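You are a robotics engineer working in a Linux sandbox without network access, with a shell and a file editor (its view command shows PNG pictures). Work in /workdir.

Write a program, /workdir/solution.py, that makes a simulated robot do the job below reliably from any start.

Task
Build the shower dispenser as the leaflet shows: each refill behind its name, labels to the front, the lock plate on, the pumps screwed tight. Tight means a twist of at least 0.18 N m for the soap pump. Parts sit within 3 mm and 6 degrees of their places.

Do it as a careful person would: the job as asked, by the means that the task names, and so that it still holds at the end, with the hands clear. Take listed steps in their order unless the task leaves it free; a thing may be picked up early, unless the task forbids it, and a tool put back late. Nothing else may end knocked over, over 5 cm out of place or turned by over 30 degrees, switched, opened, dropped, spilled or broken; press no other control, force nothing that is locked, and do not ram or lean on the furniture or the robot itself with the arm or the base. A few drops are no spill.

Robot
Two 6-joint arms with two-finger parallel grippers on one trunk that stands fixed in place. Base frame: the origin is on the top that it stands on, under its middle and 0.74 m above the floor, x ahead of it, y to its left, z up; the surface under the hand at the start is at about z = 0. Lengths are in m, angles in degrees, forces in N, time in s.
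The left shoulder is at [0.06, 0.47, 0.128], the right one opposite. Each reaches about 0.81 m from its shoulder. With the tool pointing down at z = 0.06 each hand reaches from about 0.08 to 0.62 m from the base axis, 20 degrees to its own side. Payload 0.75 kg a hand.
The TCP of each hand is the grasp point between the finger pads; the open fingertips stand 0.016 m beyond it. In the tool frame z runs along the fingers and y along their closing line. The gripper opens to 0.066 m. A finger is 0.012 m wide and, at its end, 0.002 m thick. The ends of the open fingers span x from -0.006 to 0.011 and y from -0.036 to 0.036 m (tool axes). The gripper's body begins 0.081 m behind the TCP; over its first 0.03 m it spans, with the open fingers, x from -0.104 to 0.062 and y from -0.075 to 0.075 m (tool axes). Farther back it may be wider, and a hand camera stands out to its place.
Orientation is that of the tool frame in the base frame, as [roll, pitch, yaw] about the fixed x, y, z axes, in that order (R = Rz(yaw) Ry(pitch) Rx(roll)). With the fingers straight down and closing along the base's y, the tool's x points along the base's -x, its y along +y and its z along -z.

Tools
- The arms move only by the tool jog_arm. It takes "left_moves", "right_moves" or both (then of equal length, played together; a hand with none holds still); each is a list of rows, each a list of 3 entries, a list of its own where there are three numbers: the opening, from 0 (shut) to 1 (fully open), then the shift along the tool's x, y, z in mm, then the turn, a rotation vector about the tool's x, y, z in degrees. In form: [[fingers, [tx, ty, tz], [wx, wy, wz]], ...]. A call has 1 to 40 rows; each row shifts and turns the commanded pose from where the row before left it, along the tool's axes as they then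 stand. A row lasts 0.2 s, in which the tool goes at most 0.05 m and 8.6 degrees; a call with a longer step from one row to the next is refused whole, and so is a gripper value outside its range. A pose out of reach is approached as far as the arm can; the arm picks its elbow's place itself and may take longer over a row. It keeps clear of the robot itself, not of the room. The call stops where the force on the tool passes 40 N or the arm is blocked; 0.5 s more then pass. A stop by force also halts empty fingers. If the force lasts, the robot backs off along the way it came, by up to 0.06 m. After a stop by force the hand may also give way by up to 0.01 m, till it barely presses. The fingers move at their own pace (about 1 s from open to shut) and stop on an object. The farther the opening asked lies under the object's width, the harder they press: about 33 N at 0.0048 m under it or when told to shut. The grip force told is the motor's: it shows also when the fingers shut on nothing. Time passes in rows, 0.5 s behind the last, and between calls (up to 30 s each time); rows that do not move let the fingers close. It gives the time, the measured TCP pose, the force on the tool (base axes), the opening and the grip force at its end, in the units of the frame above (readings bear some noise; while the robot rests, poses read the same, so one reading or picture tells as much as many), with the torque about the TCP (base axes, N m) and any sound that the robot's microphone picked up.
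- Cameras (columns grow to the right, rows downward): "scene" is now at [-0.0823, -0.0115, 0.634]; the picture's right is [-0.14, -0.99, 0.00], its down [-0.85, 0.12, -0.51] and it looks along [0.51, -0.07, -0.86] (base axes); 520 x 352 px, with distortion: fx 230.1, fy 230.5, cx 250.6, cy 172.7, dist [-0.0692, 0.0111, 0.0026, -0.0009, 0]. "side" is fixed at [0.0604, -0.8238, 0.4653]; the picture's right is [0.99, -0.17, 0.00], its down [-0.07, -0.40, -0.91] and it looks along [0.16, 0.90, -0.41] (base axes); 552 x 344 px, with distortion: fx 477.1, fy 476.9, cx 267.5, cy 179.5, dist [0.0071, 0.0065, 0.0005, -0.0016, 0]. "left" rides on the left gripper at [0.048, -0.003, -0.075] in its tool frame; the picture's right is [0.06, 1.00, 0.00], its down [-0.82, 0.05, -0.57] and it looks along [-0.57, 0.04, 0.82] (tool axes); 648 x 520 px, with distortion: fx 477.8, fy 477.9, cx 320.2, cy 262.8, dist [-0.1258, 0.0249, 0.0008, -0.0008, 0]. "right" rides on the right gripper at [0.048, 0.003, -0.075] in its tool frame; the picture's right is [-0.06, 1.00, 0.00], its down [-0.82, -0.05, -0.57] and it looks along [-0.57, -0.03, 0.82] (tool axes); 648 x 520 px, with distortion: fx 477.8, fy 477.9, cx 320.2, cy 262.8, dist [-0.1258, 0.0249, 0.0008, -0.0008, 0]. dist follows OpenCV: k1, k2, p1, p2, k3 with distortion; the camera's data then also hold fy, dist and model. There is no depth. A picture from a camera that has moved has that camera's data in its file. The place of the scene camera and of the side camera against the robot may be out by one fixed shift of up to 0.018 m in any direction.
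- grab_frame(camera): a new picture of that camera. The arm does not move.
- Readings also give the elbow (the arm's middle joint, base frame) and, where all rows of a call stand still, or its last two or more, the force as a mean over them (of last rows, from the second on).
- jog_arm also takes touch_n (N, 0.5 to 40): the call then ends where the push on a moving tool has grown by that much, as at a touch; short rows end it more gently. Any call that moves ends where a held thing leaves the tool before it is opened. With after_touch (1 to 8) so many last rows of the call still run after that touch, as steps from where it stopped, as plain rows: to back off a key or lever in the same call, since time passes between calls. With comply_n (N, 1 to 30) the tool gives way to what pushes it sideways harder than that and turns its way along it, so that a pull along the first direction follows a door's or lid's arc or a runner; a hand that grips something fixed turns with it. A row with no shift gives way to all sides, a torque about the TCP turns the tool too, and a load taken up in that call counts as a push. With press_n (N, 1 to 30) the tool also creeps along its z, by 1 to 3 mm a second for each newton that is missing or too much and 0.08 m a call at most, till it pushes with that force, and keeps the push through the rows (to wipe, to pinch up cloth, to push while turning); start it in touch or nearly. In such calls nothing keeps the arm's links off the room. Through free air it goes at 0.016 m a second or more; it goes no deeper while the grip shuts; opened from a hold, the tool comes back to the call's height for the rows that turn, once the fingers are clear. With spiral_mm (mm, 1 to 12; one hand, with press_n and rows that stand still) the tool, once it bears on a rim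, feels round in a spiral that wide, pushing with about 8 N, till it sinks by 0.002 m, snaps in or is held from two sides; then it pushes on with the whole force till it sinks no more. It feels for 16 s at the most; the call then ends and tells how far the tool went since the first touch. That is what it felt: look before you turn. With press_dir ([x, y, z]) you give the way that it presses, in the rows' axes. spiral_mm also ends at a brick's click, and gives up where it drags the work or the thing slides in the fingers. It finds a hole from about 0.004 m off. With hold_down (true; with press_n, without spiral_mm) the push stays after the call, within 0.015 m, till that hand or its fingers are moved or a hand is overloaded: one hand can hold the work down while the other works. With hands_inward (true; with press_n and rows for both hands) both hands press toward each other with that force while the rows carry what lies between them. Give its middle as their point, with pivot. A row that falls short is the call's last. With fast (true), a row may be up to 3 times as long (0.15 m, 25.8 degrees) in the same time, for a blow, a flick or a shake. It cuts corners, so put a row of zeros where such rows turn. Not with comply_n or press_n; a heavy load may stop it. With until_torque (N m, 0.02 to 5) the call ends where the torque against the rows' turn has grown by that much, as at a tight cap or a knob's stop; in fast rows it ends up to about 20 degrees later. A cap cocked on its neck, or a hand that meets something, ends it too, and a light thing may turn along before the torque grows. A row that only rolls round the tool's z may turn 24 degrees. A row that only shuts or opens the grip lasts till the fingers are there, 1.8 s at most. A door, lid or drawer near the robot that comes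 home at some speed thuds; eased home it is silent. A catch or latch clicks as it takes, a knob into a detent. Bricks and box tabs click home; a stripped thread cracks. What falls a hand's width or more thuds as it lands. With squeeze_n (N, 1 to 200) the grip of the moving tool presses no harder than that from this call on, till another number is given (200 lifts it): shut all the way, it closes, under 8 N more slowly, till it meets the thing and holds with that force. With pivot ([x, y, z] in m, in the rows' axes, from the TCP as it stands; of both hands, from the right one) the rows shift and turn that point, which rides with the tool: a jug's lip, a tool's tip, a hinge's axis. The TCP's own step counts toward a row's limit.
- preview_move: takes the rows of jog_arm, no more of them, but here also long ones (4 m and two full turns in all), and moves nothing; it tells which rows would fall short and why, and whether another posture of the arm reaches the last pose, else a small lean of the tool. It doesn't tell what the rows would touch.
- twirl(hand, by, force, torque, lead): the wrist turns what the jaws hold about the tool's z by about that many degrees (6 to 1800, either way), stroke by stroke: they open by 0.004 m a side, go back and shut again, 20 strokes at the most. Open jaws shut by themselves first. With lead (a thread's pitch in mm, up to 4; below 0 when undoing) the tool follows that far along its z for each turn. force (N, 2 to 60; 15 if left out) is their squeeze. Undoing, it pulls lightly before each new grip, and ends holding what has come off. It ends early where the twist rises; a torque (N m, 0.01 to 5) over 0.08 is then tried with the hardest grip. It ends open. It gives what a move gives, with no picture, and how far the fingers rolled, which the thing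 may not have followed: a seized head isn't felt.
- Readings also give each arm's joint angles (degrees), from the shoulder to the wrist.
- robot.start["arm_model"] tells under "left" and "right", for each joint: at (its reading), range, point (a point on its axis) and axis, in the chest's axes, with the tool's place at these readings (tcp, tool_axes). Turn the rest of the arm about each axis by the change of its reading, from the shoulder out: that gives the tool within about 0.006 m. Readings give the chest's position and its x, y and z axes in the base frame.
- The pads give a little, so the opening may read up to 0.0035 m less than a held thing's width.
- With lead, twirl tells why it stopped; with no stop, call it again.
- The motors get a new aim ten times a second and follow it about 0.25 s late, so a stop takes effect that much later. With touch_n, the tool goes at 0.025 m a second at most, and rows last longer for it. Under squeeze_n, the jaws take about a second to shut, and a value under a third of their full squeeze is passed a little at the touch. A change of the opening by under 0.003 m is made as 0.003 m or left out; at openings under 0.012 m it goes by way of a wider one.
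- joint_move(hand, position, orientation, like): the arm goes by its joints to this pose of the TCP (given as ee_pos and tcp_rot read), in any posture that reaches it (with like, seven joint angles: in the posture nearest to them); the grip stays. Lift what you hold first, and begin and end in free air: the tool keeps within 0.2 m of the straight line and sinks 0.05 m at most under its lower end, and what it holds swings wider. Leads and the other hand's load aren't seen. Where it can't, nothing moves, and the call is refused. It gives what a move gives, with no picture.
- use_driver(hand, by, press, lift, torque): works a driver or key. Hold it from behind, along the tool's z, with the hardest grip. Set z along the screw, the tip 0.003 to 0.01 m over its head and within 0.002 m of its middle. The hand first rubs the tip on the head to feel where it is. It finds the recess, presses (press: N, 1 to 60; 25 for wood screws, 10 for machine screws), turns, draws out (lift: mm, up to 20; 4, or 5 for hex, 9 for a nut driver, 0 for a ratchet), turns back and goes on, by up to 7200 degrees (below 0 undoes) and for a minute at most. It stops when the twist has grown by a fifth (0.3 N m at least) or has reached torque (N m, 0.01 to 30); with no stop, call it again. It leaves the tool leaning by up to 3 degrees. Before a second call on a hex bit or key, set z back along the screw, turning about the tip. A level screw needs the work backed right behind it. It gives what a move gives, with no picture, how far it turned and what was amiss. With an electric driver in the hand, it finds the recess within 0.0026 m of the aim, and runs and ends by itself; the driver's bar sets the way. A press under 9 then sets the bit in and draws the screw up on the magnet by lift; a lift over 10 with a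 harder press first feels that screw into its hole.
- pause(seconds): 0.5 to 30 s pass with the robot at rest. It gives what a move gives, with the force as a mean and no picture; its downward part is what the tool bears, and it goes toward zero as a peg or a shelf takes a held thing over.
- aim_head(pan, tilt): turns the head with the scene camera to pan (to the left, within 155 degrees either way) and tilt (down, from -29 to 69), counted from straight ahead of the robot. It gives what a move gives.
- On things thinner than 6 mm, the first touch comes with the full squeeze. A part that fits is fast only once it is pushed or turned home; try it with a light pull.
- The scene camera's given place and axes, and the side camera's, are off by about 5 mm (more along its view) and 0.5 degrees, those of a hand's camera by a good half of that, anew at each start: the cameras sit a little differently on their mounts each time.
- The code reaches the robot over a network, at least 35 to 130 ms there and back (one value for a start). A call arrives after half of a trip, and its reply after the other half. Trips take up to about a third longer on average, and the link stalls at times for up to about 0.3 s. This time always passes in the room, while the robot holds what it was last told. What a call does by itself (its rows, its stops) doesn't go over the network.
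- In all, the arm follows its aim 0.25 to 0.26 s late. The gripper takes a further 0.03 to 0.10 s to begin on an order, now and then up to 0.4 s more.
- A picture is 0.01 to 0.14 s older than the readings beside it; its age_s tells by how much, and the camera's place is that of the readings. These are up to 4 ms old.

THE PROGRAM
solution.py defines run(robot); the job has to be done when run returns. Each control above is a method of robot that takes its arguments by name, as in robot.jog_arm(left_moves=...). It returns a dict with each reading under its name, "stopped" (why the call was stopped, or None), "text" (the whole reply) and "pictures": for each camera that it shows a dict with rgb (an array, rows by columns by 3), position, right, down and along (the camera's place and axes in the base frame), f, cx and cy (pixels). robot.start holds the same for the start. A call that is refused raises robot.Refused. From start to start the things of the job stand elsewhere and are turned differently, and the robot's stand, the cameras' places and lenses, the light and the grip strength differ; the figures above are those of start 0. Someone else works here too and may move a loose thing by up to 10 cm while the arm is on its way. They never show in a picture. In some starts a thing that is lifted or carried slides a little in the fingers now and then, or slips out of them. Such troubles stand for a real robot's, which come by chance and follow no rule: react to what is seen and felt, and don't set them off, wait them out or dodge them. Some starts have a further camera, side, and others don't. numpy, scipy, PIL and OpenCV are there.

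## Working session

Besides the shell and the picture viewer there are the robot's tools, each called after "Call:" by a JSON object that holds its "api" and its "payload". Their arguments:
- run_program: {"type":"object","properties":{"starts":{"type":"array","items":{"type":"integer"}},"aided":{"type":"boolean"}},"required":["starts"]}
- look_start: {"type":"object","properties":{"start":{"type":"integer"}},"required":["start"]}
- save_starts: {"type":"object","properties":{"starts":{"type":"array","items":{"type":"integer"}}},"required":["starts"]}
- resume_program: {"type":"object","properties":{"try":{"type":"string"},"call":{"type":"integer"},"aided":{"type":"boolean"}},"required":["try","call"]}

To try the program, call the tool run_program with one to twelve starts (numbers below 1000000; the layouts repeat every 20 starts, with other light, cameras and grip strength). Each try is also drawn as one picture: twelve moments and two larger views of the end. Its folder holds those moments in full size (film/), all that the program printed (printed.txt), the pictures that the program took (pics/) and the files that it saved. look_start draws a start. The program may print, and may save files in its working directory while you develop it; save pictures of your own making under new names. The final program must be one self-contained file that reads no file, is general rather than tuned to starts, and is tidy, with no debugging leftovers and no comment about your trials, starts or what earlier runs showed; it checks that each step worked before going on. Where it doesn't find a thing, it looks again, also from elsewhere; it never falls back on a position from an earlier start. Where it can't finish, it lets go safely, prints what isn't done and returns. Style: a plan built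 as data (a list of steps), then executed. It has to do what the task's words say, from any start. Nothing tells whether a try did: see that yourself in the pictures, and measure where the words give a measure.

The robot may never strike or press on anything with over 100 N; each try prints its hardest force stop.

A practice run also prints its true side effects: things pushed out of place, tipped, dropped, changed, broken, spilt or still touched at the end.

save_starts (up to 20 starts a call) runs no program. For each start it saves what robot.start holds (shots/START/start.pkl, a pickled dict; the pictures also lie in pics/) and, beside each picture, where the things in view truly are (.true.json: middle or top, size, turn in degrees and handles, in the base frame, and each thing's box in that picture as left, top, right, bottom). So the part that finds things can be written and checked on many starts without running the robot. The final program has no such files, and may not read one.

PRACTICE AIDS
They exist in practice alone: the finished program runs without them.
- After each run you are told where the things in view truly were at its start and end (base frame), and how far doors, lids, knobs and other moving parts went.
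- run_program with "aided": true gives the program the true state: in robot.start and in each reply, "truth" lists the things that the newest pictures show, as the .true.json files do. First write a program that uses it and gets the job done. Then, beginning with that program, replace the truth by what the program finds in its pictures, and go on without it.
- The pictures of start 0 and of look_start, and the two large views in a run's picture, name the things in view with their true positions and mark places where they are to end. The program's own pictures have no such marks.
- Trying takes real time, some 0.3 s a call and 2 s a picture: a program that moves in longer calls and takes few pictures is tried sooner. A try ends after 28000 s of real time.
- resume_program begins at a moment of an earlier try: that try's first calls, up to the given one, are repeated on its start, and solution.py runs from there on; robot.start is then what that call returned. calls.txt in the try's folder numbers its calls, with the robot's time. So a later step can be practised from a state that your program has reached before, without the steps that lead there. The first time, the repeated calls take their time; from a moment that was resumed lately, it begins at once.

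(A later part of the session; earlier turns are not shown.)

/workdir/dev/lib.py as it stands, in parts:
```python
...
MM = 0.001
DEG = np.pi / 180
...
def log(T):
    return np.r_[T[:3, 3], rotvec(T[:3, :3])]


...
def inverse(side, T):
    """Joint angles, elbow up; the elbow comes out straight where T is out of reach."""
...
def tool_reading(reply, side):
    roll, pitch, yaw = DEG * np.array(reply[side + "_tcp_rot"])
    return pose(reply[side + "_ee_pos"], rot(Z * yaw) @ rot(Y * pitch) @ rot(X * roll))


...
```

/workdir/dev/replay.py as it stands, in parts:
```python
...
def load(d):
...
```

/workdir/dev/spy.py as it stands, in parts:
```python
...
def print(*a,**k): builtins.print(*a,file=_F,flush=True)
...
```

```bash
cd /workdir; sed -n '300,497p' runs/023_start9/spy.txt | cut -c1-200; cat runs/023_start9/printed.txt | tail -30
```

```text
#761   lowered [ 2.84 -0.17 60.98  0.18 -1.53  0.19] [-1.1, -4.0, 18.2]
#762   see *pump 0.47{4.3 -3.3 0.6 -5.3 t2/10} pump 0.83
#763   peek
#768   see pump 0.48 *pump  0.81{-0.4 0.9 -0.0 0.6 t0/0}
#771   see *pump 0.48{5.0 -2.8 -0.2 -6.2 t0/11} pump 0.75
#771   lower from [-0.86  0.23 74.81 -0.4  -0.05  0.2 ]
#779   lowered [ 3.25 -0.96 60.44  0.04 -1.51 -0.2 ] [-1.2, -1.7, 20.6]
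#780   see *pump 0.44{5.0 -3.2 0.3 -6.6 t1/12} pump 0.81
#781   peek
#786   see pump 0.43 *pump  0.81{-0.6 1.3 -0.0 0.7 t0/0}
#790   see *pump 0.44{5.7 -3.1 -0.0 -6.2 t0/13} pump 0.77
#790   lower from [-1.78  0.06 74.97 -0.2   0.11  0.13]
#798   lowered [ 3.52 -0.67 60.19  0.24 -1.4  -0.52] [-0.2, -0.8, 18.7]
#799   see *pump 0.42{5.0 -4.1 -0.2 -6.8 t1/13} pump 0.81
#800   peek
#805   see pump 0.43 pump 0.85 *pump  0.79{0.0 1.1 -0.0 0.6 t0/0}
#811   see *pump 0.44{5.6 -3.5 -0.4 -6.4 t0/14} pump 0.78
#811   lower from [ 2.22 -0.18 76.63  0.21 -0.19 -0.07]
#819   lowered [ 4.28 -1.36 59.01 -0.03 -1.16 -0.21] [-0.1, -2.4, 19.7]
#820   see *pump 0.44{6.4 -4.1 -0.3 -7.6 t1/16} pump 0.82
#821   peek
#824   see pump 0.42 *pump  0.81{-0.5 1.4 -0.0 0.7 t0/0}
#828   see *pump 0.46{6.5 -5.1 -0.8 -7.2 t0/17} pump 0.78
#828   lower from [ 0.52 -1.69 75.16 -0.21  0.14 -0.36]
#836   lowered [ 3.58 -1.33 57.51  0.2  -1.36 -0.45] [1.2, -3.2, 18.6]
#837   see *pump 0.45{7.6 -5.8 -0.6 -8.2 t1/19} pump 0.86
#838   peek
#843   see pump 0.44 *pump  0.81{-0.2 0.1 -0.0 0.7 t0/0}
#848   see *pump 0.46{7.9 -6.4 -1.1 -8.1 t0/21} pump 0.77
#848   lower from [-0.14  1.75 75.99  0.36 -0.14  0.73]
#857   lowered [ 4.69 -1.65 55.94 -0.1  -1.37 -0.51] [0.1, -2.8, 18.5]
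#858   see *pump 0.37{9.0 -7.1 -0.4 -8.3 t1/23} pump 0.83
set a pump on the body wash: the pump doesn't go in
#863  set_down pump on pump stand [ 238.96 -235.63   11.99]
#866   see *pump 0.39{8.8 -6.2 -1.6 -8.4 t0/24} pump 0.78
#867   vague 6.05
#867   peek
#872   see pump 0.38 *pump  0.82{-0.4 0.7 -0.0 0.6 t0/0} pump 0.94
#878   see *pump 0.39{9.6 -6.5 -0.7 -9.3 t0/24} pump 0.77
#878   lower from [ 0.07 -0.56 75.31  0.08 -0.34  0.1 ]
#891   lowered [ 1.38 -0.76 -6.36  0.46 -0.36  0.04] [-1.6, 4.4, 6.9]
#892   see *pump 0.44{10.7 -7.9 -2.2 -11.3 t1/29} *pump  0.01{-1.4 19.7 -0.0 -5.4 t0/0}
set a pump on the body wash: the pump stand is not where it was
#897   detect pump stand 0.88 (None, array([ 241.98, -259.01,   30.98]), '', 2)
#897  set_down pump on pump stand [ 175.08 -266.09   11.96]
#899   see *pump 0.35{-7.9 14.3 -1.8 -10.6 t1/29} holde 0.86
set a pump on the body wash: the pump is not where it was
FAILED set a pump on the body wash
#903 t=1214 cpu=149 STEP clear the hands
#903 SHED pump
#904   lower from [-22.87  18.2   37.89  -0.03   0.33   0.15]
#916   lowered [ 5.85 -3.86 -8.35 -0.02 -0.06 -0.17] [1.0, 0.3, 2.5]
#922   detect pump 0.81 (None, array([ 353.07, -289.94,   12.11]), '', 88)
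#924   see pump 0.76 holde 0.74 pump  0.80
#924   detect pump+ 0.76 (None, array([ 344.78, -282.79,   13.03]), '', 92)
#925 t=1263 cpu=168 STEP see the right fingers
#927   see body  0.64 shamp 0.56 condi 0.66 lock  0.69 pump 0.70
#927   detect leaflet 0.95 (None, array([619.94, 118.21, 101.53]), '', 30)
#927   detect holder 0.80 (None, array([317.26,  31.33,  69.19]), '', 1)
#927   detect pump stand 0.89 (None, array([ 241.85, -260.67,   32.18]), '', 2)
#927   detect pump 0.87 (None, array([ -77.97, -318.31,   17.04]), '', 86)
#927   detect pump 0.81 (None, array([ 354.25, -292.74,    9.55]), '', 89)
#928 t=1264 cpu=201 STEP see the left fingers
#930 t=1295 cpu=201 STEP look over the pumps
#932   see pump 0.93 holde 0.90 *pump  0.93{-0.5 -2.1 -0.0 0.4 t0/0} pump 0.64
#934   see *pump  0.94{-0.2 -1.3 -0.0 0.4 t0/0} pump 0.80 pump 0.63
#934 t=1301 cpu=203 STEP look over the holder
#936   see lock  0.83 *holde 0.92{-2.4 -0.5 -0.0 0.7 t0/0} body  0.92 condi 0.96 shamp 0.92
#938   see lock  0.79 condi 0.96 body  0.93 *holde 0.92{-2.3 -0.5 -0.0 0.7 t0/0}
#938 t=1306 cpu=204 STEP look over the holder
#943   see body  0.87 condi 0.91 shamp 0.88 *holde 0.80{-2.8 0.9 -0.1 0.8 t0/0} pump  0.34 lock  0.73 pump 0.63 pump 0.83
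#945   see lock  0.80 pump 0.61 *holde 0.95{-2.5 1.0 -0.1 0.8 t0/0} condi 0.79 shamp 0.68 pump  0.43 pump 0.81
#945 t=1323 cpu=208 STEP read the names
#945 t=1323 cpu=208 STEP find the shampoo label
#945 t=1323 cpu=208 STEP find the body wash label
#945 t=1323 cpu=208 STEP find the conditioner label
 signs {0: {-80: 'shampoo', 0: 'conditioner', 80: 'body wash'}, 3.141592653589793: {-80: 'conditioner', 0: 'conditioner', 80: 'conditioner'}} ink {'shampoo': {0: [0.0], 1: [1.0, 1.0]}, 'body wash': {0
#945 t=1323 cpu=208 STEP put the shampoo behind its name
#945 t=1323 cpu=208 STEP put the conditioner behind its name
#945 t=1323 cpu=208 STEP put the body wash behind its name
#945 t=1323 cpu=208 STEP see the shampoo label in front
#945 t=1323 cpu=208 STEP see the conditioner label in front
#945 t=1323 cpu=208 STEP see the body wash label in front
#945 t=1323 cpu=208 STEP put the lock plate on
#945 t=1323 cpu=208 STEP set a pump on the body wash
#945  pick pump right tilt 40
#952   see *pump 0.70{-0.4 0.2 -0.3 0.5 t2/4} pump 0.51
#956   see *pump 0.63{-0.4 0.2 -0.3 0.5 t3/4}
#960   see *pump 0.52{1.6 -0.9 -1.2 0.4 t3/3}
#960   picked 0.0293 in hand [ 3.33 -3.68 -0.71 -1.78 -1.56 -0.41]
#960  set_down pump on body wash [326.71 112.38  52.15]
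#964   see *pump 0.58{-0.7 3.1 -2.1 -0.4 t0/4}
#965   vague 1.67
#969   see *pump 0.58{-1.0 3.5 -1.8 -0.4 t0/3}
#969   lower from [-0.97  0.9  94.03 -0.04  0.18 -0.13]
#990   lowered [ 0.18 -0.44 -0.82 -0.39 -1.02 -0.11] [0.1, -4.8, -2.3]
#991   see *pump 0.51{-3.6 1.3 -0.8 -1.9 t2/1} lock  0.87
#994   see *pump 0.73{-3.5 0.6 -0.1 -0.5 t1/0} lock  0.86
#994   set [ 0.92  0.21 -0.28 -0.51 -0.39 -0.08]
#994 t=1402 cpu=222 STEP screw the body wash pump tight
#1001   see *pump 0.77{-3.9 0.7 -0.1 -0.1 t1/0} lock  0.90
#1009   see *pump 0.76{-3.5 0.2 0.6 0.6 t0/0} lock  0.82
#1009   stroke ['left'] now 246 guess 247 z 36.5 tight False []
#1014   see *pump 0.79{-3.7 0.2 0.5 0.6 t0/0} lock  0.68
#1025   see *pump 0.75{-3.4 -0.3 0.7 0.5 t0/0} lock  0.80 condi 0.88
#1025   stroke ['left'] now 567 guess 568 z 33.5 tight False []
#1029   see *pump 0.72{-3.5 -0.1 0.6 0.4 t0/0} lock  0.73 condi 0.90
#1036   see *pump 0.76{-3.4 -0.0 0.2 -0.1 t0/0} lock  0.79 holde 0.80
#1036   stroke ['left'] now 701 guess 700 z 32.1 tight False []
#1040   see *pump 0.79{-3.5 0.2 0.1 -0.0 t0/0} lock  0.82
#1061   see *pump 0.80{-3.3 0.4 0.2 0.6 t1/0} lock  0.67 condi 0.72
#1061   stroke ['left'] now 727 guess 728 z 32.0 tight True [0.1, 0.13, 0.14, 0.16, 0.14, 0.17, 0.17, 0.21, 0.21, 0.26, 0.36, 0.51]
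#1061 t=1526 cpu=228 STEP set a pump on the conditioner
#1061  pick pump right tilt 30
#1067   see *pump 0.81{0.0 -2.1 1.6 -65.7 t89/90}
#1071   see *pump 0.71{0.3 -2.0 2.0 -65.9 t90/90}
  # 1073 jog_arm STOP stopped in row 2 (right hand): the force on the tool passed its limit at 43 N (the readings are from after the stop); the commanded pose is now the measured one
set a pump on the conditioner: stopped in row 2 (right hand): the force on the tool passed its limit at 43 N (the readings are from after the stop); the commanded pose is now the measured one
#1077  pick pump right tilt 50
#1079   see *pump 0.52{7.6 -7.7 0.3 -60.5 t91/90}
#1083   see *pump 0.45{7.6 -7.7 0.3 -60.5 t91/90}
#1088   see *pump 0.49{7.8 -6.9 -1.5 -60.8 t89/90} pump  0.83
#1088   picked 0.0297 in hand [ 2.85 -2.07 -0.18 -1.29 -1.75 -0.  ]
#1088  set_down pump on conditioner [317.89  32.37  52.48]
#1092   see *pump 0.51{8.1 -3.2 -1.0 -125.3 t0/1} pump 0.77
#1092 SLID pump [ 0.14 -0.07  0.04] 5
#1093   vague 1.25
#1099   see *pump 0.51{8.2 -3.7 -0.4 -123.5 t1/1} pump 0.72
#1099   lower from [-0.66  0.6  93.13 -0.23  0.55  2.51]
#1112   lowered [ 1.86 -1.73 -0.57 -0.73 -0.48  0.17] [-2.0, 0.2, 8.7]
#1113   see *pump 0.55{7.4 -4.6 -0.5 -121.4 t0/0} lock  0.71
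#1116   see *pump 0.59{6.7 -4.5 1.7 -114.7 t2/0} lock  0.82 pump 0.85
#1116   set [ 0.03 -0.94  1.06 -1.96 -0.78  8.13]
#1116 t=1620 cpu=243 STEP screw the conditioner pump tight
#1122   see *pump 0.66{1.7 1.7 1.0 -38.1 t1/0} pump 0.87 lock  0.74
#1136   see *pump 0.80{-1.9 0.2 0.7 0.6 t0/0} lock  0.86
#1136   stroke ['left'] now 147 guess 262 z 36.2 tight False []
#1140   see pump 0.90 *pump 0.75{-2.7 0.3 0.1 0.4 t0/0} holde 0.93 lock  0.74 body  0.61
#1153   see *pump 0.76{-2.0 0.1 0.8 -0.0 t0/0} lock  0.81
#1153   stroke ['left'] now 446 guess 446 z 33.3 tight False []
#1158   see *pump 0.75{-2.2 0.4 0.6 -0.3 t0/0} pump 0.87 lock  0.78 holde 0.92 body  0.67
  # 1163 jog_arm STOP stopped in row 26 (left hand): the torque grew by the amount asked; the commanded pose is now the measured one
#1166   see lock  0.88 *pump 0.67{-1.9 0.5 0.2 -0.3 t0/0} shamp 0.67 holde 0.84 pump  0.60
#1166   stroke ['left'] now 616 guess 623 z 31.7 tight False []
#1168   see *pump 0.69{-2.0 0.4 0.1 -0.1 t0/0} lock  0.75 shamp 0.76
  # 1173 jog_arm STOP stopped in row 6 (left hand): the torque grew by the amount asked; the commanded pose is now the measured one
#1176   see lock  0.86 *pump 0.72{-1.8 0.7 -0.2 -0.1 t0/0} shamp 0.78 holde 0.64 pump  0.57
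#1176   stroke ['left'] now 616 guess 632 z 31.4 tight False []
#1178   see *pump 0.75{-1.7 0.6 -0.4 -0.3 t0/0} lock  0.80 shamp 0.60
#1193   see *pump 0.71{-2.0 0.4 -0.0 0.7 t0/0} lock  0.78 shamp 0.79
#1193   stroke ['left'] now 616 guess 616 z 31.5 tight True [0.62, 0.75, 0.71, 0.66, 0.62, 0.54, 0.57]
#1193 t=1759 cpu=252 STEP set a pump on the shampoo
#1193  pick pump right tilt 30
#1199   see *pump 0.84{0.7 -1.5 1.6 -65.8 t90/90}
#1204   see *pump 0.80{0.7 -1.5 1.6 -65.8 t90/90}
set a pump on the shampoo: the fingers didn't close on the pump
#1218   detect pump 0.84 (None, array([ -78.99, -312.79,   22.68]), '', 95)
#1221   see pump  0.97
#1221   detect pump+ 0.79 (None, array([ -77.11, -317.38,   13.59]), '', 88)
#1221  pick pump right tilt 90
#1226   see *pump 0.76{-1.9 -0.6 2.2 -67.9 t86/90}
set a pump on the shampoo: row 9 steps farther than a row can; nothing moved
#1228  pick pump right tilt 50
set a pump on the shampoo: no clear way was found
#1228  pick pump right tilt 50
set a pump on the shampoo: no clear way was found
#1228  pick pump right tilt 50
set a pump on the shampoo: no clear way was found
#1228  pick pump right tilt 50
set a pump on the shampoo: no clear way was found
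#1228  pick pump right tilt 50
set a pump on the shampoo: no clear way was found
#1228  pick pump right tilt 50
set a pump on the shampoo: no clear way was found
FAILED set a pump on the shampoo
#1228 t=1869 cpu=372 STEP clear the hands
clear the hands: row 1 steps farther than a row can; nothing moved
#1229 t=1942 cpu=372 STEP see the right fingers
#1231   see pump 0.88 body  0.57 condi 0.71 lock  0.66 shamp 0.70 pump 0.90
#1231   detect leaflet 0.93 (None, array([618.71, 119.4 , 105.31]), '', 30)
#1231   detect holder 0.80 (None, array([316.69,  32.51,  70.78]), '', 1)
#1231   detect pump stand 0.90 (None, array([ 241.49, -260.68,   31.99]), '', 2)
#1231   detect pump 0.87 (None, array([ -80.43, -317.4 ,   18.83]), '', 86)
#1233 t=1964 cpu=392 STEP see the left fingers
#1235 t=1965 cpu=392 STEP look over the pumps
look over the pumps: row 1 steps farther than a row can; nothing moved
look over the pumps: row 1 steps farther than a row can; nothing moved
look over the pumps: row 1 steps farther than a row can; nothing moved
look over the pumps: row 1 steps farther than a row can; nothing moved
look over the pumps: row 1 steps farther than a row can; nothing moved
look over the pumps: row 1 steps farther than a row can; nothing moved
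look over the pumps: row 1 steps farther than a row can; nothing moved
look over the pumps: row 1 steps farther than a row can; nothing moved
FAILED look over the pumps
#1235 t=1965 cpu=397 STEP clear the hands
clear the hands: row 1 steps farther than a row can; nothing moved
Not done: look over the pumps; look over the holder; look over the holder
END calls 1236 cpu 397
Not done: look over the pumps; look over the holder; look over the holder END calls 1236 cpu 397 
```

View /workdir/runs/023_start9/film.png

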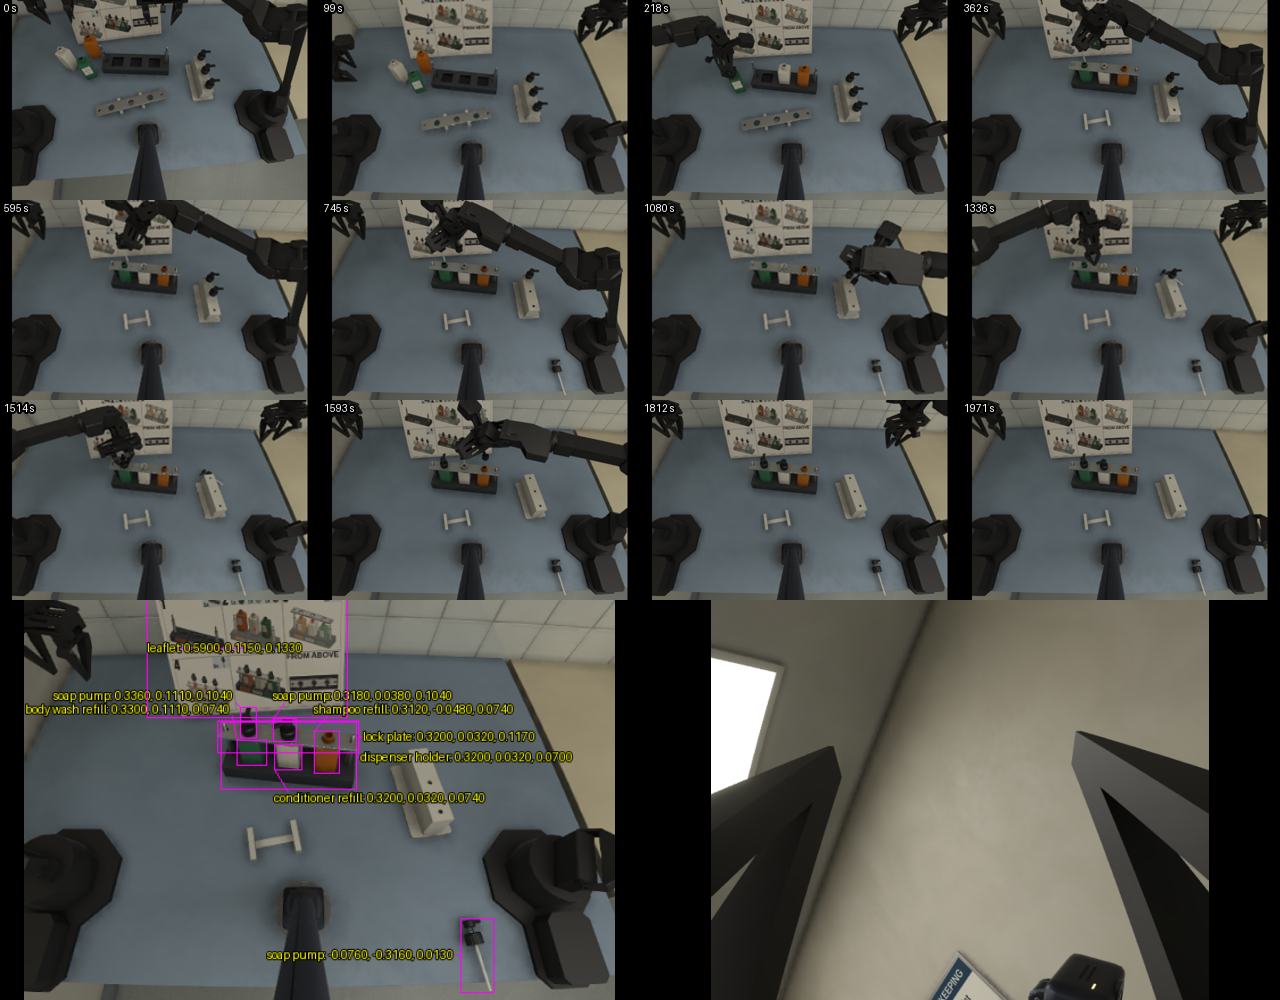

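```bash
cd /workdir; cat > tmp/j.py <<'E'
import sys; sys.path.insert(0,'dev')
from replay import *
L=load(sys.argv[1]); a,b=int(sys.argv[2]),int(sys.argv[3])
np.set_printoptions(precision=1,suppress=True,linewidth=200)
for i in range(a,min(b,len(L))):
    n,k,o=L[i]
    if n!='jog_arm': print(i,n,k); continue
    side=[s for s in ('left','right') if s+'_moves' in k][0]
    if side+'_ee_pos' not in o: print(i,n,side,o); continue
    q=inverse(side,tool_reading(o,side))/DEG
    print(i,side,len(k[side+'_moves']),'p',np.array(o[side+'_ee_pos'])/MM,'q',q,'read',np.array(o[side+'_joint angles']),'F',o[side+'_ft_force'],'op %.4f'%o[side+'_opening'],o['stopped'] and o['stopped'][:70])
E
python tmp/j.py 023_start9 1193 1236; sed -n '225,300p' runs/023_start9/spy.txt | cut -c1-200
```

```text
1193 grab_frame {'camera': 'left'}
1194 left 5 p [301.6  53.4 282.3] q [-59.4  29.3  36.9  -1.2 111.3   8.2] read [ 59.4  29.4   0.   36.6   1.1 111.6  -8.2] F [-6.5, 10.2, -7.4] op 0.0488 None
1195 left 20 p [328.4 390.2 280.2] q [-14.8 -15.2  96.3  -2.4  97.5   0.3] read [ 14.8 -15.2   0.   96.3   2.5  97.6  -0.4] F [4.8, -2.2, 4.1] op 0.0488 None
1196 left 2 p [334.1 389.1 278.2] q [-15.5 -13.9  95.4  -1.3  97.5  -0.7] read [ 15.6 -13.9   0.   95.4   1.3  97.6   0.7] F [-3.9, 1.9, -4.0] op 0.0488 None
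1197 right 29 p [  32.  -319.4  275.5] q [  52.6  -23.9  122.8   42.8  123.1 -121. ] read [  52.6  -23.8    0.   122.8   42.8  123.1 -121.1] F [2.3, 3.2, 1.5] op 0.0488 None
1198 right 11 p [   2.1 -297.4   46.2] q [  61.7    8.9  145.2   42.8   78.3 -152. ] read [  61.6    8.9    0.   145.2   42.7   78.3 -152.1] F [1.8, -0.3, 2.8] op 0.0488 None
1199 grab_frame {'camera': 'right'}
1200 grab_frame {'camera': 'scene'}
1201 right 3 p [ -13.4 -299.5   37.6] q [  64.8    9.7  147.4   46.1   74.9 -153.3] read [  64.7    9.6    0.   147.4   46.1   75.  -153.4] F [1.4, 0.5, 2.6] op 0.0488 None
1202 right 2 p [ -13.7 -300.    36.7] q [  64.8   10.1  147.4   46.1   74.9 -154. ] read [  64.8   10.     0.   147.5   46.1   74.9 -154.1] F [1.6, 0.9, 3.2] op 0.0488 None
1203 right 2 p [ -13.9 -299.9   36.7] q [  64.8   10.1  147.4   46.3   74.9 -154.1] read [  64.8   10.     0.   147.5   46.2   74.9 -154.1] F [1.2, 0.3, 2.9] op 0.0488 None
1204 grab_frame {'camera': 'right'}
1205 right 4 p [ -14.  -300.    36.7] q [  64.8   10.1  147.5   46.3   74.9 -154.1] read [  64.8   10.     0.   147.5   46.2   74.9 -154.1] F [0.8, -0.1, 3.0] op 0.0488 None
1206 right 2 p [ -14.  -300.1   36.7] q [  64.8   10.1  147.4   46.2   75.  -154.1] read [  64.8   10.     0.   147.5   46.2   74.9 -154.1] F [1.5, 0.6, 2.3] op 0.0488 None
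1207 right 2 p [ -14.1 -300.2   36.7] q [  64.8   10.1  147.5   46.3   74.9 -154.1] read [  64.8   10.     0.   147.5   46.2   74.9 -154.1] F [1.9, 1.2, 2.3] op 0.0488 None
1208 right 2 p [ -14.2 -300.3   36.7] q [  64.8   10.1  147.5   46.3   74.9 -154.1] read [  64.8   10.     0.   147.5   46.2   74.9 -154.1] F [1.6, 0.7, 1.8] op 0.0488 None
1209 right 2 p [ -14.2 -300.3   36.6] q [  64.8   10.1  147.5   46.3   74.9 -154.1] read [  64.8   10.     0.   147.5   46.2   74.9 -154.1] F [-0.2, -0.4, 2.2] op 0.0488 None
1210 right 2 p [ -14.2 -300.6   36.6] q [  64.8   10.1  147.6   46.3   74.9 -154.1] read [  64.8   10.     0.   147.6   46.2   74.9 -154.1] F [1.5, 0.6, 2.4] op 0.0488 None
1211 right 2 p [ -14.2 -300.6   36.6] q [  64.8   10.1  147.6   46.3   74.9 -154.1] read [  64.8   10.     0.   147.6   46.2   74.9 -154.1] F [1.1, -0.1, 3.0] op 0.0488 None
1212 right 2 p [ -14.8 -300.8   35.8] q [  64.8   10.1  147.8   46.5   74.6 -154.2] read [  64.9   10.     0.   147.8   46.4   74.6 -154.1] F [1.3, 2.4, 0.1] op 0.0187 None
1213 right 2 p [ -14.8 -301.    35.8] q [  64.9   10.1  147.8   46.4   74.6 -154.2] read [  64.9   10.     0.   147.8   46.4   74.6 -154.1] F [0.9, 0.5, -2.7] op 0.0365 None
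1214 right 5 p [  -1.  -255.9   67.5] q [  62.8   12.   139.1   49.9   84.5 -154.2] read [  62.8   12.1    0.   139.1   49.9   84.4 -154.3] F [-3.1, -3.7, 2.2] op 0.0365 None
1215 right 10 p [  13.9 -177.   300.6] q [  62.6    0.7  115.2   78.1  115.8 -122.7] read [  62.5    0.7    0.   115.2   78.   115.7 -122.8] F [-1.3, -0.8, -4.9] op 0.0365 None
1216 right 32 p [ 396.7 -238.3  214.1] q [ 27.9   6.3  86.   13.8  83.7 -13.1] read [ 27.9   6.4   0.   85.9  13.8  83.8 -13.1] F [-3.5, -1.9, -1.6] op 0.0365 None
1217 right 5 p [ 353.6 -368.3  229.6] q [ 19.2  -9.9 100.8  -0.1  88.    1.4] read [ 19.2  -9.9   0.  100.8  -0.2  88.1   1.4] F [6.2, 2.5, 2.7] op 0.0365 None
1218 grab_frame {'camera': 'scene'}
1219 right 2 p [ 353.3 -369.3  228.8] q [ 19.  -10.  101.   -0.1  87.9   1.4] read [ 19.1 -10.1   0.  101.1  -0.2  87.9   1.4] F [1.8, -0.1, 0.9] op 0.0656 None
1220 right 31 p [ 160.9 -286.3  339.8] q [  61.9  -27.4   94.4   -0.8  107.6 -149.1] read [  61.9  -27.3    0.    94.4   -0.8  107.7 -149.2] F [0.1, 0.5, -3.0] op 0.0656 None
1221 grab_frame {'camera': 'right'}
1222 right 2 p [ 160.8 -285.4  342.3] q [  62.   -27.5   94.    -0.7  107.5 -149.3] read [  61.9  -27.5    0.    94.    -0.7  107.5 -149.4] F [-0.1, 2.2, 1.4] op 0.0486 None
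1223 right 5 p [ 184.5 -293.6  429.4] q [  52.2  -16.6   65.9    3.5  125.8 -153.2] read [  52.2  -16.6    0.    65.9    3.5  125.8 -153.3] F [-2.9, -2.7, -5.9] op 0.0486 None
1224 right 17 p [  60.1 -367.2  445.6] q [  70.3  -38.6   76.8   12.3  125.8 -118.1] read [  70.4  -38.6    0.    76.8   12.2  125.8 -118.2] F [4.0, 1.4, 4.1] op 0.0486 None
1225 right 21 p [  47.4 -398.7  431.4] q [  63.4  -46.5   83.2   15.5  125.7 -122.2] read [  68.8  -46.6    0.    83.3   13.2  124.9 -118.4] F [-0.2, 0.8, 2.7] op 0.0486 None
1226 grab_frame {'camera': 'right'}
1227 grab_frame {'camera': 'scene'}
1228 right 40 p [  47.3 -399.2  431.2] q [  68.6  -46.6   83.2   13.3  125.1 -117.9] read [  68.4  -46.6    0.    83.3   13.4  125.1 -118.1] F [-0.7, 0.5, 0.3] op 0.0486 None
1229 right 16 p [ 105.3 -326.4  754.1] q [  73.5  -46.3   83.3   -4.5   10.  -103.6] read [  69.7  -46.3    0.    83.4   11.7   10.  -117. ] F [0.8, 0.3, -3.8] op 0.0486 None
1230 aim_head {'pan': 0, 'tilt': 62}
1231 grab_frame {'camera': 'scene'}
1232 right 2 p [ 105.5 -328.2  755.7] q [  67.4  -46.3   83.2   20.6   10.2 -124. ] read [  69.6  -46.4    0.    83.2   11.6    9.8 -116.7] F [0.1, 1.3, -2.0] op 0.0656 None
1233 grab_frame {'camera': 'right'}
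1234 left 2 p [336.  387.  279.3] q [-15.8 -13.6  94.9  -1.3  97.5  -0.9] read [ 15.9 -13.6   0.   94.9   1.3  97.5   0.9] F [1.4, -0.6, 1.9] op 0.0658 None
1235 grab_frame {'camera': 'left'}
#528   see pump 0.55 lock  0.89
#531   see *pump 0.55{-0.7 4.0 -2.4 -3.8 t0/4}
#531   lower from [-0.13  0.05 95.51 -0.05 -0.08 -0.14]
#537   lowered [ 0.1  -0.66 79.37 -0.7  -1.12 -0.1 ] [0.9, 2.3, 5.9]
#538   see *pump 0.57{-1.1 4.7 -2.0 -3.8 t1/2}
#539   peek
#542   see pump 0.56 lock  0.84
#550   see *pump 0.56{-1.0 3.8 -1.9 -3.5 t0/4}
#550   lower from [-2.6   0.57 98.03  0.09 -0.24  0.21]
#558   lowered [ 0.84  0.33 79.28 -0.3  -1.31  0.23] [-1.6, -1.4, 0.9]
#559   see *pump 0.58{-0.4 4.4 -2.2 -3.4 t1/3}
#560   peek
#563   see pump 0.57 lock  0.90
#566   see *pump 0.55{-0.7 4.2 -2.3 -3.7 t0/4}
#566   lower from [ 0.81  1.09 94.63  0.19  0.07  0.15]
#577   lowered [ 2.44 -1.44 65.9  -1.13 -2.41 -0.11] [2.4, 3.3, 13.0]
#578   see *pump 0.60{0.2 4.5 -0.8 -4.3 t3/4}
#579   peek
#582   see pump 0.58
#590   see *pump 0.58{-0.1 5.5 -1.7 -4.1 t1/6}
#590   lower from [  0.22  -1.74 101.13  -0.51  -0.53  -0.72]
#601   lowered [ 1.76  0.21 66.43 -0.68 -1.82  0.03] [-4.5, -9.8, 1.9]
#602   see *pump 0.62{0.3 4.9 -0.7 -4.3 t2/6}
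#603   peek
#606   see pump 0.61 lock  0.87 body  0.81
#614   see *pump 0.65{0.9 4.8 -1.4 -4.3 t1/8}
#614   lower from [-2.13  2.7  90.49  0.26  0.58  0.09]
#621   lowered [ 3.21 -1.83 66.01 -1.13 -2.05  0.45] [3.0, 7.6, 10.2]
#622   see *pump 0.56{0.8 5.9 -1.3 -5.1 t2/7}
set a pump on the body wash: the pump doesn't go in
#625  set_down pump on body wash [325.53 111.26  52.13]
#627   see *pump 0.55{1.2 6.0 -1.1 -5.0 t1/9}
#628   vague 2.10
#628   peek
#631   see pump 0.58 lock  0.85 body  0.78 condi 0.95
#636   see *pump 0.54{0.8 5.5 -1.5 -5.2 t0/8}
#636   lower from [-0.34  0.06 93.35 -0.02 -0.05 -0.16]
#647   lowered [-1.57  0.45 66.21 -0.55 -1.39  0.39] [-5.1, -9.0, 1.8]
#648   see *pump 0.57{0.4 6.3 -0.9 -5.6 t1/7}
#649   peek
#652   see pump 0.55 lock  0.86
#660   see *pump 0.55{0.5 5.7 -0.7 -5.8 t0/8}
#660   lower from [ 0.59  1.04 97.19 -0.3  -0.23  0.04]
#670   lowered [ 0.97 -1.63 66.28 -0.89 -1.73 -0.14] [2.7, 3.9, 7.1]
#671   see *pump 0.56{1.0 5.7 -0.9 -5.1 t2/7}
#672   peek
#675   see pump 0.53
#678   see *pump 0.52{1.2 6.2 -1.4 -5.7 t0/9}
#678   lower from [-2.88  0.07 94.51  0.34  0.21  0.14]
#686   lowered [-0.23 -0.01 66.28 -0.69 -1.55  0.34] [1.6, 6.6, 10.9]
#687   see *pump 0.56{0.7 5.3 -1.1 -5.6 t2/7}
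#688   peek
#691   see pump 0.60
#699   see *pump 0.55{0.4 5.7 -1.5 -5.8 t1/9}
#699   lower from [ 0.62  0.09 96.33 -0.39  0.18  0.08]
#707   lowered [-0.6  -1.33 66.39 -0.78 -1.28 -0.14] [0.8, -1.1, 8.0]
#708   see *pump 0.57{1.2 5.5 -0.9 -6.1 t2/7}
#709   peek
#712   see pump 0.54 lock  0.91 body  0.82
#719   see *pump 0.55{1.3 6.4 -1.2 -6.0 t0/9}
#719   lower from [ 0.23 -1.94 93.65 -0.04  0.06 -0.55]
#727   lowered [ 2.04 -1.33 66.06 -0.64 -1.98  0.03] [2.1, 6.4, 10.2]
#728   see *pump 0.50{0.9 6.4 -1.2 -5.6 t2/8}
#729   peek
#732   see pump 0.51
#735   see *pump 0.53{1.6 6.2 -1.1 -5.9 t0/10}
#735   lower from [ 0.01  1.89 94.8   0.1   0.03  0.64]
#743   lowered [ 1.03  0.17 65.87 -0.7  -1.6  -0.03] [1.4, 1.1, 10.4]
#744   see *pump 0.48{1.0 6.5 -1.2 -5.5 t1/9}
set a pump on the body wash: the pump doesn't go in
#747  set_down pump on pump stand [ 238.91 -235.65   11.99]
#750   see *pump 0.50{3.9 -3.0 0.1 -6.2 t1/11} pump 0.78
#751   vague 1.16
#753   see *pump 0.51{4.5 -2.7 0.4 -5.7 t1/11} pump 0.78
#753   lower from [ 0.15  1.17 75.53  0.59  0.25 -0.13]
#761   lowered [ 2.84 -0.17 60.98  0.18 -1.53  0.19] [-1.1, -4.0, 18.2]
```

```bash
cd /workdir; cat dev/dbg.py; cat > tmp/k.py <<'E'
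import sys; sys.path.insert(0,'dev')
from replay import *
L=load('023_start9')
for i in (1073,1205,1206,1223,1225,1228,1229):
    print(i,L[i][2].get('text')); print(list(L[i][2].keys()))
E
python tmp/k.py; grep -n "^12[02][0-9]\|^ *12[02][0-9]" runs/023_start9/calls.txt | cut -c1-400 | head -30
```

```text
import pickle,time,traceback
np.set_printoptions(precision=2,suppress=True,linewidth=200)
OFF={'dispenser holder':(0,0,.07),'shampoo refill':(0,0,.06),'conditioner refill':(0,0,.06),'body wash refill':(0,0,.06),'lock plate':(0,0,.003),'soap pump':(0,-.0065,.058),'pump stand':(0,0,.037)}
def tpose(t):
    R=rot(Z*DEG*t['yaw']); return pose(np.array(t['centre'])-R@OFF[t['name']],R)
def md(d): return np.r_[d[:3]/MM,d[3:]/DEG]
class Logged:
    def __init__(s,robot): s.r=robot; s.start=robot.start; s.Refused=robot.Refused; s.log=[('start',{},robot.start)]; s.truth=robot.start.get('truth')
    def __getattr__(s,name):
        def f(**k):
            o=getattr(s.r,name)(**k); s.log.append((name,k,o))
            if name=='grab_frame' and 'truth' in o: s.truth=o['truth']
            if o.get('stopped'): print('  #',len(s.log)-1,name,'STOP',o['stopped'])
            for l in o.get('text','').split('\n'):
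                if 'sound' in l.lower() or 'heard' in l.lower(): print('  #',len(s.log)-1,l)
            return o
        return f
    def save(s,pics=True):
        for n,k,o in s.log:
            for p in o.get('pictures',{}).values(): p['rgb']=np.asarray(p['rgb'],np.uint8) if pics and 'rgb' in p else None
        pickle.dump(s.log,open('log.pkl','wb'))
def draw(view,world,scale=1.5):
    im=(255*view.light[...,::-1]**(.6/2.2)).astype(np.uint8)
    im=cv2.resize(im,None,fx=scale,fy=scale,interpolation=cv2.INTER_CUBIC)
    for t in world.things():
        if not len(t.shape.table): continue
        e=view.outline(t.shape,world.relation(t,view.camera)[0],world.screens(view,t))
        for u in e['pixels']: cv2.circle(im,tuple(np.round(((u+.5)*scale-.5)*8).astype(int)),8,(0,0,255),-1,cv2.LINE_AA,3)
    return im
1073 time_s: 1548.6
left_ee_pos: [0.3363, 0.3888, 0.2801]
left_tcp_rot: [-179.0, 0.9, 164.7]
left_ft_force: [1.3, 0.6, 0.2]
left_ft_torque: [-0.05, -0.01, 0.02]
left_opening: 0.0491
left_finger_force: 0.1
left_joint angles: [15.7, -13.4, 0.0, 94.6, 1.0, 97.9, 0.5]
left_elbow: [0.049, 0.473, 0.4341]
right_ee_pos: [-0.0319, -0.2994, 0.027]
right_tcp_rot: [142.8, 54.6, -25.3]
right_ft_force: [0.8, 1.1, -0.1]
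right_ft_torque: [0.07, -0.05, -0.09]
right_opening: 0.0486
right_finger_force: 0.1
right_joint angles: [71.0, 15.2, 0.0, 145.1, 47.4, 75.0, -140.6]
right_elbow: [0.1041, -0.3408, 0.4018]
right joints allow a turn about the tool's z of: [220.0, -30.0]
chest position: [-0.0, -0.0001, 0.1281]
chest axes: [[1.0, -0.0001, 0.0], [0.0001, 1.0, 0.0], [0.0, 0.0, 1.0]]
head pan, tilt: [-0.1, 62.1]
stops so far: 1, the hardest at 43 N
stopped in row 2 (right hand): the force on the tool passed its limit at 43 N (the readings are from after the stop); the commanded pose is now the measured one
['stopped', 'text', 'time_s', 'left_ee_pos', 'left_tcp_rot', 'left_ft_force', 'left_ft_torque', 'left_opening', 'left_finger_force', 'left_joint angles', 'left_elbow', 'right_ee_pos', 'right_tcp_rot', 'right_ft_force', 'right_ft_torque', 'right_opening', 'right_finger_force', 'right_joint angles', 'right_elbow', "right joints allow a turn about the tool's z of", 'chest position', 'chest axes', 'head pan, tilt', 'stops so far', 'stopped in row 2 (right hand)', 'truth', 'pictures']
1205 time_s: 1791.1
left_ee_pos: [0.335, 0.388, 0.2792]
left_tcp_rot: [-178.8, 1.2, 164.9]
left_ft_force: [-2.2, 1.4, -0.9]
left_ft_torque: [-0.03, 0.04, -0.08]
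left_opening: 0.0488
left_finger_force: 0.0
left_joint angles: [15.7, -13.8, 0.0, 95.1, 1.2, 97.5, 0.7]
left_elbow: [0.0471, 0.4739, 0.4341]
right_ee_pos: [-0.014, -0.3, 0.0367]
right_tcp_rot: [167.3, 59.5, -3.3]
right_ft_force: [0.8, -0.1, 3.0]
right_ft_torque: [-0.07, 0.05, 0.08]
right_opening: 0.0488
right_finger_force: 0.2
right_joint angles: [64.8, 10.0, 0.0, 147.5, 46.2, 74.9, -154.1]
right_elbow: [0.1069, -0.3699, 0.4132]
right hand out of reach, approached as far as the arm can: row 1 (row 1: the arm would meet the robot's body; short by 0.008 m and 0.0 degrees)
right joints allow a turn about the tool's z of: [0.0, 0.0]
chest position: [-0.0, -0.0001, 0.1281]
chest axes: [[1.0, 0.0, 0.0], [0.0, 1.0, 0.0], [0.0, 0.0, 1.0]]
head pan, tilt: [-0.1, 62.1]
stops so far: 1, the hardest at 43 N
['stopped', 'text', 'time_s', 'left_ee_pos', 'left_tcp_rot', 'left_ft_force', 'left_ft_torque', 'left_opening', 'left_finger_force', 'left_joint angles', 'left_elbow', 'right_ee_pos', 'right_tcp_rot', 'right_ft_force', 'right_ft_torque', 'right_opening', 'right_finger_force', 'right_joint angles', 'right_elbow', 'right hand out of reach, approached as far as the arm can', "right joints allow a turn about the tool's z of", 'chest position', 'chest axes', 'head pan, tilt', 'stops so far', 'truth', 'pictures']
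1206 time_s: 1791.9
left_ee_pos: [0.335, 0.388, 0.2792]
left_tcp_rot: [-178.8, 1.2, 164.9]
left_ft_force: [-1.8, 1.1, -1.5]
left_ft_torque: [-0.04, 0.0, -0.06]
left_opening: 0.0488
left_finger_force: 0.0
left_joint angles: [15.7, -13.8, 0.0, 95.1, 1.2, 97.5, 0.7]
left_elbow: [0.0471, 0.4739, 0.4341]
right_ee_pos: [-0.014, -0.3001, 0.0367]
right_tcp_rot: [167.2, 59.5, -3.3]
right_ft_force: [1.5, 0.6, 2.3]
right_ft_torque: [-0.12, 0.05, 0.06]
right_opening: 0.0488
right_finger_force: 0.0
right_joint angles: [64.8, 10.0, 0.0, 147.5, 46.2, 74.9, -154.1]
right_elbow: [0.1069, -0.3699, 0.4132]
right hand out of reach, approached as far as the arm can: row 1 (row 1: the arm would meet the robot's body; short by 0.017 m and 1.0 degrees)
right joints allow a turn about the tool's z of: [0.0, 0.0]
chest position: [-0.0, -0.0001, 0.1281]
chest axes: [[1.0, 0.0, 0.0], [0.0, 1.0, 0.0], [0.0, 0.0, 1.0]]
head pan, tilt: [-0.1, 62.1]
stops so far: 1, the hardest at 43 N
['stopped', 'text', 'time_s', 'left_ee_pos', 'left_tcp_rot', 'left_ft_force', 'left_ft_torque', 'left_opening', 'left_finger_force', 'left_joint angles', 'left_elbow', 'right_ee_pos', 'right_tcp_rot', 'right_ft_force', 'right_ft_torque', 'right_opening', 'right_finger_force', 'right_joint angles', 'right_elbow', 'right hand out of reach, approached as far as the arm can', "right joints allow a turn about the tool's z of", 'chest position', 'chest axes', 'head pan, tilt', 'stops so far', 'truth', 'pictures']
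1223 time_s: 1863.3
left_ee_pos: [0.3358, 0.3873, 0.2795]
left_tcp_rot: [-178.8, 1.2, 164.9]
left_ft_force: [-0.3, 0.0, -0.7]
left_ft_torque: [-0.05, 0.04, -0.04]
left_opening: 0.0488
left_finger_force: 0.1
left_joint angles: [15.9, -13.6, 0.0, 94.9, 1.2, 97.5, 0.8]
left_elbow: [0.048, 0.473, 0.4338]
right_ee_pos: [0.1845, -0.2936, 0.4294]
right_tcp_rot: [-175.4, -3.2, 27.4]
right_ft_force: [-2.9, -2.7, -5.9]
right_ft_torque: [0.06, -0.08, -0.11]
right_opening: 0.0486
right_finger_force: 0.0
right_joint angles: [52.2, -16.6, 0.0, 65.9, 3.5, 125.8, -153.3]
right_elbow: [0.0421, -0.493, 0.433]
right joints allow a turn about the tool's z of: [0.0, 0.0]
chest position: [-0.0, -0.0001, 0.1281]
chest axes: [[1.0, 0.0, 0.0], [0.0, 1.0, 0.0], [0.0, 0.0, 1.0]]
head pan, tilt: [-0.1, 62.1]
stops so far: 1, the hardest at 43 N
['stopped', 'text', 'time_s', 'left_ee_pos', 'left_tcp_rot', 'left_ft_force', 'left_ft_torque', 'left_opening', 'left_finger_force', 'left_joint angles', 'left_elbow', 'right_ee_pos', 'right_tcp_rot', 'right_ft_force', 'right_ft_torque', 'right_opening', 'right_finger_force', 'right_joint angles', 'right_elbow', "right joints allow a turn about the tool's z of", 'chest position', 'chest axes', 'head pan, tilt', 'stops so far', 'truth', 'pictures']
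1225 time_s: 1867.6
left_ee_pos: [0.3358, 0.3872, 0.2795]
left_tcp_rot: [-178.8, 1.2, 164.9]
left_ft_force: [0.1, -0.4, 0.2]
left_ft_torque: [-0.01, -0.02, -0.03]
left_opening: 0.0488
left_finger_force: 0.1
left_joint angles: [15.9, -13.6, 0.0, 94.9, 1.2, 97.5, 0.8]
left_elbow: [0.048, 0.473, 0.4338]
right_ee_pos: [0.0474, -0.3987, 0.4314]
right_tcp_rot: [-159.4, -1.9, 16.2]
right_ft_force: [-0.2, 0.8, 2.7]
right_ft_torque: [0.07, -0.05, -0.1]
right_opening: 0.0486
right_finger_force: 0.1
right_joint angles: [68.8, -46.6, 0.0, 83.3, 13.2, 124.9, -118.4]
right_elbow: [-0.004, -0.6351, 0.3768]
right hand out of reach, approached as far as the arm can: row 2 (row 2: joint 5 at its end (1 is at the shoulder); short by 0.031 m and 2.0 degrees)
right joints allow a turn about the tool's z of: [300.0, -80.0]
chest position: [-0.0, -0.0001, 0.1281]
chest axes: [[1.0, 0.0, 0.0], [0.0, 1.0, 0.0], [0.0, 0.0, 1.0]]
head pan, tilt: [-0.1, 62.1]
stops so far: 1, the hardest at 43 N
['stopped', 'text', 'time_s', 'left_ee_pos', 'left_tcp_rot', 'left_ft_force', 'left_ft_torque', 'left_opening', 'left_finger_force', 'left_joint angles', 'left_elbow', 'right_ee_pos', 'right_tcp_rot', 'right_ft_force', 'right_ft_torque', 'right_opening', 'right_finger_force', 'right_joint angles', 'right_elbow', 'right hand out of reach, approached as far as the arm can', "right joints allow a turn about the tool's z of", 'chest position', 'chest axes', 'head pan, tilt', 'stops so far', 'truth', 'pictures']
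1228 time_s: 1869.0
left_ee_pos: [0.3358, 0.3872, 0.2795]
left_tcp_rot: [-178.8, 1.2, 164.9]
left_ft_force: [0.1, 0.3, 0.5]
left_ft_torque: [-0.03, 0.02, -0.01]
left_opening: 0.0488
left_finger_force: 0.1
left_joint angles: [15.9, -13.6, 0.0, 94.9, 1.2, 97.5, 0.8]
left_elbow: [0.048, 0.473, 0.4338]
right_ee_pos: [0.0473, -0.3992, 0.4312]
right_tcp_rot: [-159.5, -1.7, 15.6]
right_ft_force: [-0.7, 0.5, 0.3]
right_ft_torque: [0.04, -0.05, -0.17]
right_opening: 0.0486
right_finger_force: 0.0
right_joint angles: [68.4, -46.6, 0.0, 83.3, 13.4, 125.1, -118.1]
right_elbow: [-0.0049, -0.6351, 0.3769]
right hand out of reach, approached as far as the arm can: row 1 (row 1: joint 5 at its end (1 is at the shoulder); short by 0.017 m and 7.0 degrees)
right joints allow a turn about the tool's z of: [290.0, -90.0]
chest position: [-0.0, -0.0001, 0.1281]
chest axes: [[1.0, 0.0, 0.0], [0.0, 1.0, 0.0], [0.0, 0.0, 1.0]]
head pan, tilt: [-0.1, 62.1]
stops so far: 1, the hardest at 43 N
['stopped', 'text', 'time_s', 'left_ee_pos', 'left_tcp_rot', 'left_ft_force', 'left_ft_torque', 'left_opening', 'left_finger_force', 'left_joint angles', 'left_elbow', 'right_ee_pos', 'right_tcp_rot', 'right_ft_force', 'right_ft_torque', 'right_opening', 'right_finger_force', 'right_joint angles', 'right_elbow', 'right hand out of reach, approached as far as the arm can', "right joints allow a turn about the tool's z of", 'chest position', 'chest axes', 'head pan, tilt', 'stops so far', 'truth', 'pictures']
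1229 time_s: 1942.0
left_ee_pos: [0.3359, 0.3872, 0.2793]
left_tcp_rot: [-178.8, 1.2, 164.9]
left_ft_force: [0.0, 0.8, -0.3]
left_ft_torque: [-0.02, -0.01, -0.01]
left_opening: 0.0488
left_finger_force: 0.2
left_joint angles: [15.9, -13.6, 0.0, 94.9, 1.2, 97.5, 0.9]
left_elbow: [0.048, 0.473, 0.4338]
right_ee_pos: [0.1053, -0.3264, 0.7541]
right_tcp_rot: [-45.6, -12.6, -29.6]
right_ft_force: [0.8, 0.3, -3.8]
right_ft_torque: [-0.16, -0.08, -0.08]
right_opening: 0.0486
right_finger_force: 0.1
right_joint angles: [69.7, -46.3, 0.0, 83.4, 11.7, 10.0, -117.0]
right_elbow: [-0.001, -0.6351, 0.3781]
right joints allow a turn about the tool's z of: [330.0, -120.0]
chest position: [-0.0, -0.0001, 0.1281]
chest axes: [[1.0, 0.0, 0.0], [0.0, 1.0, 0.0], [0.0, 0.0, 1.0]]
head pan, tilt: [-0.1, 62.1]
stops so far: 1, the hardest at 43 N
['stopped', 'text', 'time_s', 'left_ee_pos', 'left_tcp_rot', 'left_ft_force', 'left_ft_torque', 'left_opening', 'left_finger_force', 'left_joint angles', 'left_elbow', 'right_ee_pos', 'right_tcp_rot', 'right_ft_force', 'right_ft_torque', 'right_opening', 'right_finger_force', 'right_joint angles', 'right_elbow', "right joints allow a turn about the tool's z of", 'chest position', 'chest axes', 'head pan, tilt', 'stops so far', 'truth', 'pictures']
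1200:1200 1787.1 s grab_frame
1201:1201 1788.2 s jog_arm
1202:1202 1789.0 s jog_arm
1203:1203 1790.0 s jog_arm
1204:1204 1790.1 s grab_frame
1205:1205 1791.1 s jog_arm
1206:1206 1791.9 s jog_arm
1207:1207 1792.7 s jog_arm
1208:1208 1793.5 s jog_arm
1209:1209 1794.3 s jog_arm
1220:1220 1831.4 s jog_arm
1221:1221 1831.5 s grab_frame
1222:1222 1861.5 s jog_arm
1223:1223 1863.3 s jog_arm
1224:1224 1866.3 s jog_arm
1225:1225 1867.6 s jog_arm
1226:1226 1867.7 s grab_frame
1227:1227 1868.1 s grab_frame
1228:1228 1869.0 s jog_arm
1229:1229 1942.0 s jog_arm
```

```bash
cd /workdir; cat > tmp/k.py <<'E'
import sys,glob,pickle; sys.path.insert(0,'dev')
for d in sorted(glob.glob('runs/02[0-3]_*'))+sorted(glob.glob('runs/019_*')):
    try: L=pickle.load(open(d+'/log.pkl','rb'))
    except Exception as e: print(d,e); continue
    ks=set()
    for i,(n,k,o) in enumerate(L):
        for l in o.get('text','').split('\n'):
            if 'out of reach' in l: print(d,i,len(k.get('left_moves',k.get('right_moves',[]))),l[:200])
        ks|=set(o.keys())
print(ks)
E
python tmp/k.py
```

```text
runs/023_start9 1124 2 left hand out of reach, approached as far as the arm can: row 1 (row 1: joint 6 at its end (1 is at the shoulder); short by 0.012 m and 1.0 degrees)
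runs/023_start9 1127 2 left hand out of reach, approached as far as the arm can: row 1 (row 1: joint 6 at its end (1 is at the shoulder); short by 0.003 m and 1.0 degrees)
runs/023_start9 1201 3 right hand out of reach, approached as far as the arm can: row 2 (row 2: the arm would meet the robot's body; short by 0.006 m and 0.0 degrees)
runs/023_start9 1202 2 right hand out of reach, approached as far as the arm can: row 1 (row 1: the arm would meet the robot's body; short by 0.003 m and 0.0 degrees)
runs/023_start9 1205 4 right hand out of reach, approached as far as the arm can: row 1 (row 1: the arm would meet the robot's body; short by 0.008 m and 0.0 degrees)
runs/023_start9 1206 2 right hand out of reach, approached as far as the arm can: row 1 (row 1: the arm would meet the robot's body; short by 0.017 m and 1.0 degrees)
runs/023_start9 1207 2 right hand out of reach, approached as far as the arm can: row 1 (row 1: the arm would meet the robot's body; short by 0.016 m and 1.0 degrees)
runs/023_start9 1208 2 right hand out of reach, approached as far as the arm can: row 1 (row 1: the arm would meet the robot's body; short by 0.017 m and 2.0 degrees)
runs/023_start9 1209 2 right hand out of reach, approached as far as the arm can: row 1 (row 1: the arm would meet the robot's body; short by 0.017 m and 2.0 degrees)
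runs/023_start9 1210 2 right hand out of reach, approached as far as the arm can: row 1 (row 1: the arm would meet the robot's body; short by 0.018 m and 3.0 degrees)
runs/023_start9 1211 2 right hand out of reach, approached as far as the arm can: row 1 (row 1: the arm would meet the robot's body; short by 0.018 m and 3.0 degrees)
runs/023_start9 1224 17 right hand out of reach, approached as far as the arm can: row 12 (row 12: joint 5 at its end (1 is at the shoulder); short by 0.017 m and 2.0 degrees)
runs/023_start9 1225 21 right hand out of reach, approached as far as the arm can: row 2 (row 2: joint 5 at its end (1 is at the shoulder); short by 0.031 m and 2.0 degrees)
runs/023_start9 1228 40 right hand out of reach, approached as far as the arm can: row 1 (row 1: joint 5 at its end (1 is at the shoulder); short by 0.017 m and 7.0 degrees)
{'head pan, tilt', 'truth', 'right_ee_pos', 'stopped in row 3 (right hand)', 'left_ft_force', 'time_s', 'chest position', 'left_elbow', 'left_tcp_rot', 'stopped', 'right_opening', 'left_finger_force', 'arm_model', 'right_ft_force', 'right_joint angles', "left joints allow a turn about the tool's z of", 'chest axes', 'left_joint angles', "right joints allow a turn about the tool's z of", 'left_mean force', 'pictures', 'right_finger_force', 'left_opening', 'right_ft_torque', 'left_ee_pos', 'right_mean force', 'text', 'right_tcp_rot', 'left_ft_torque', 'right_elbow', 'taken'}
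```

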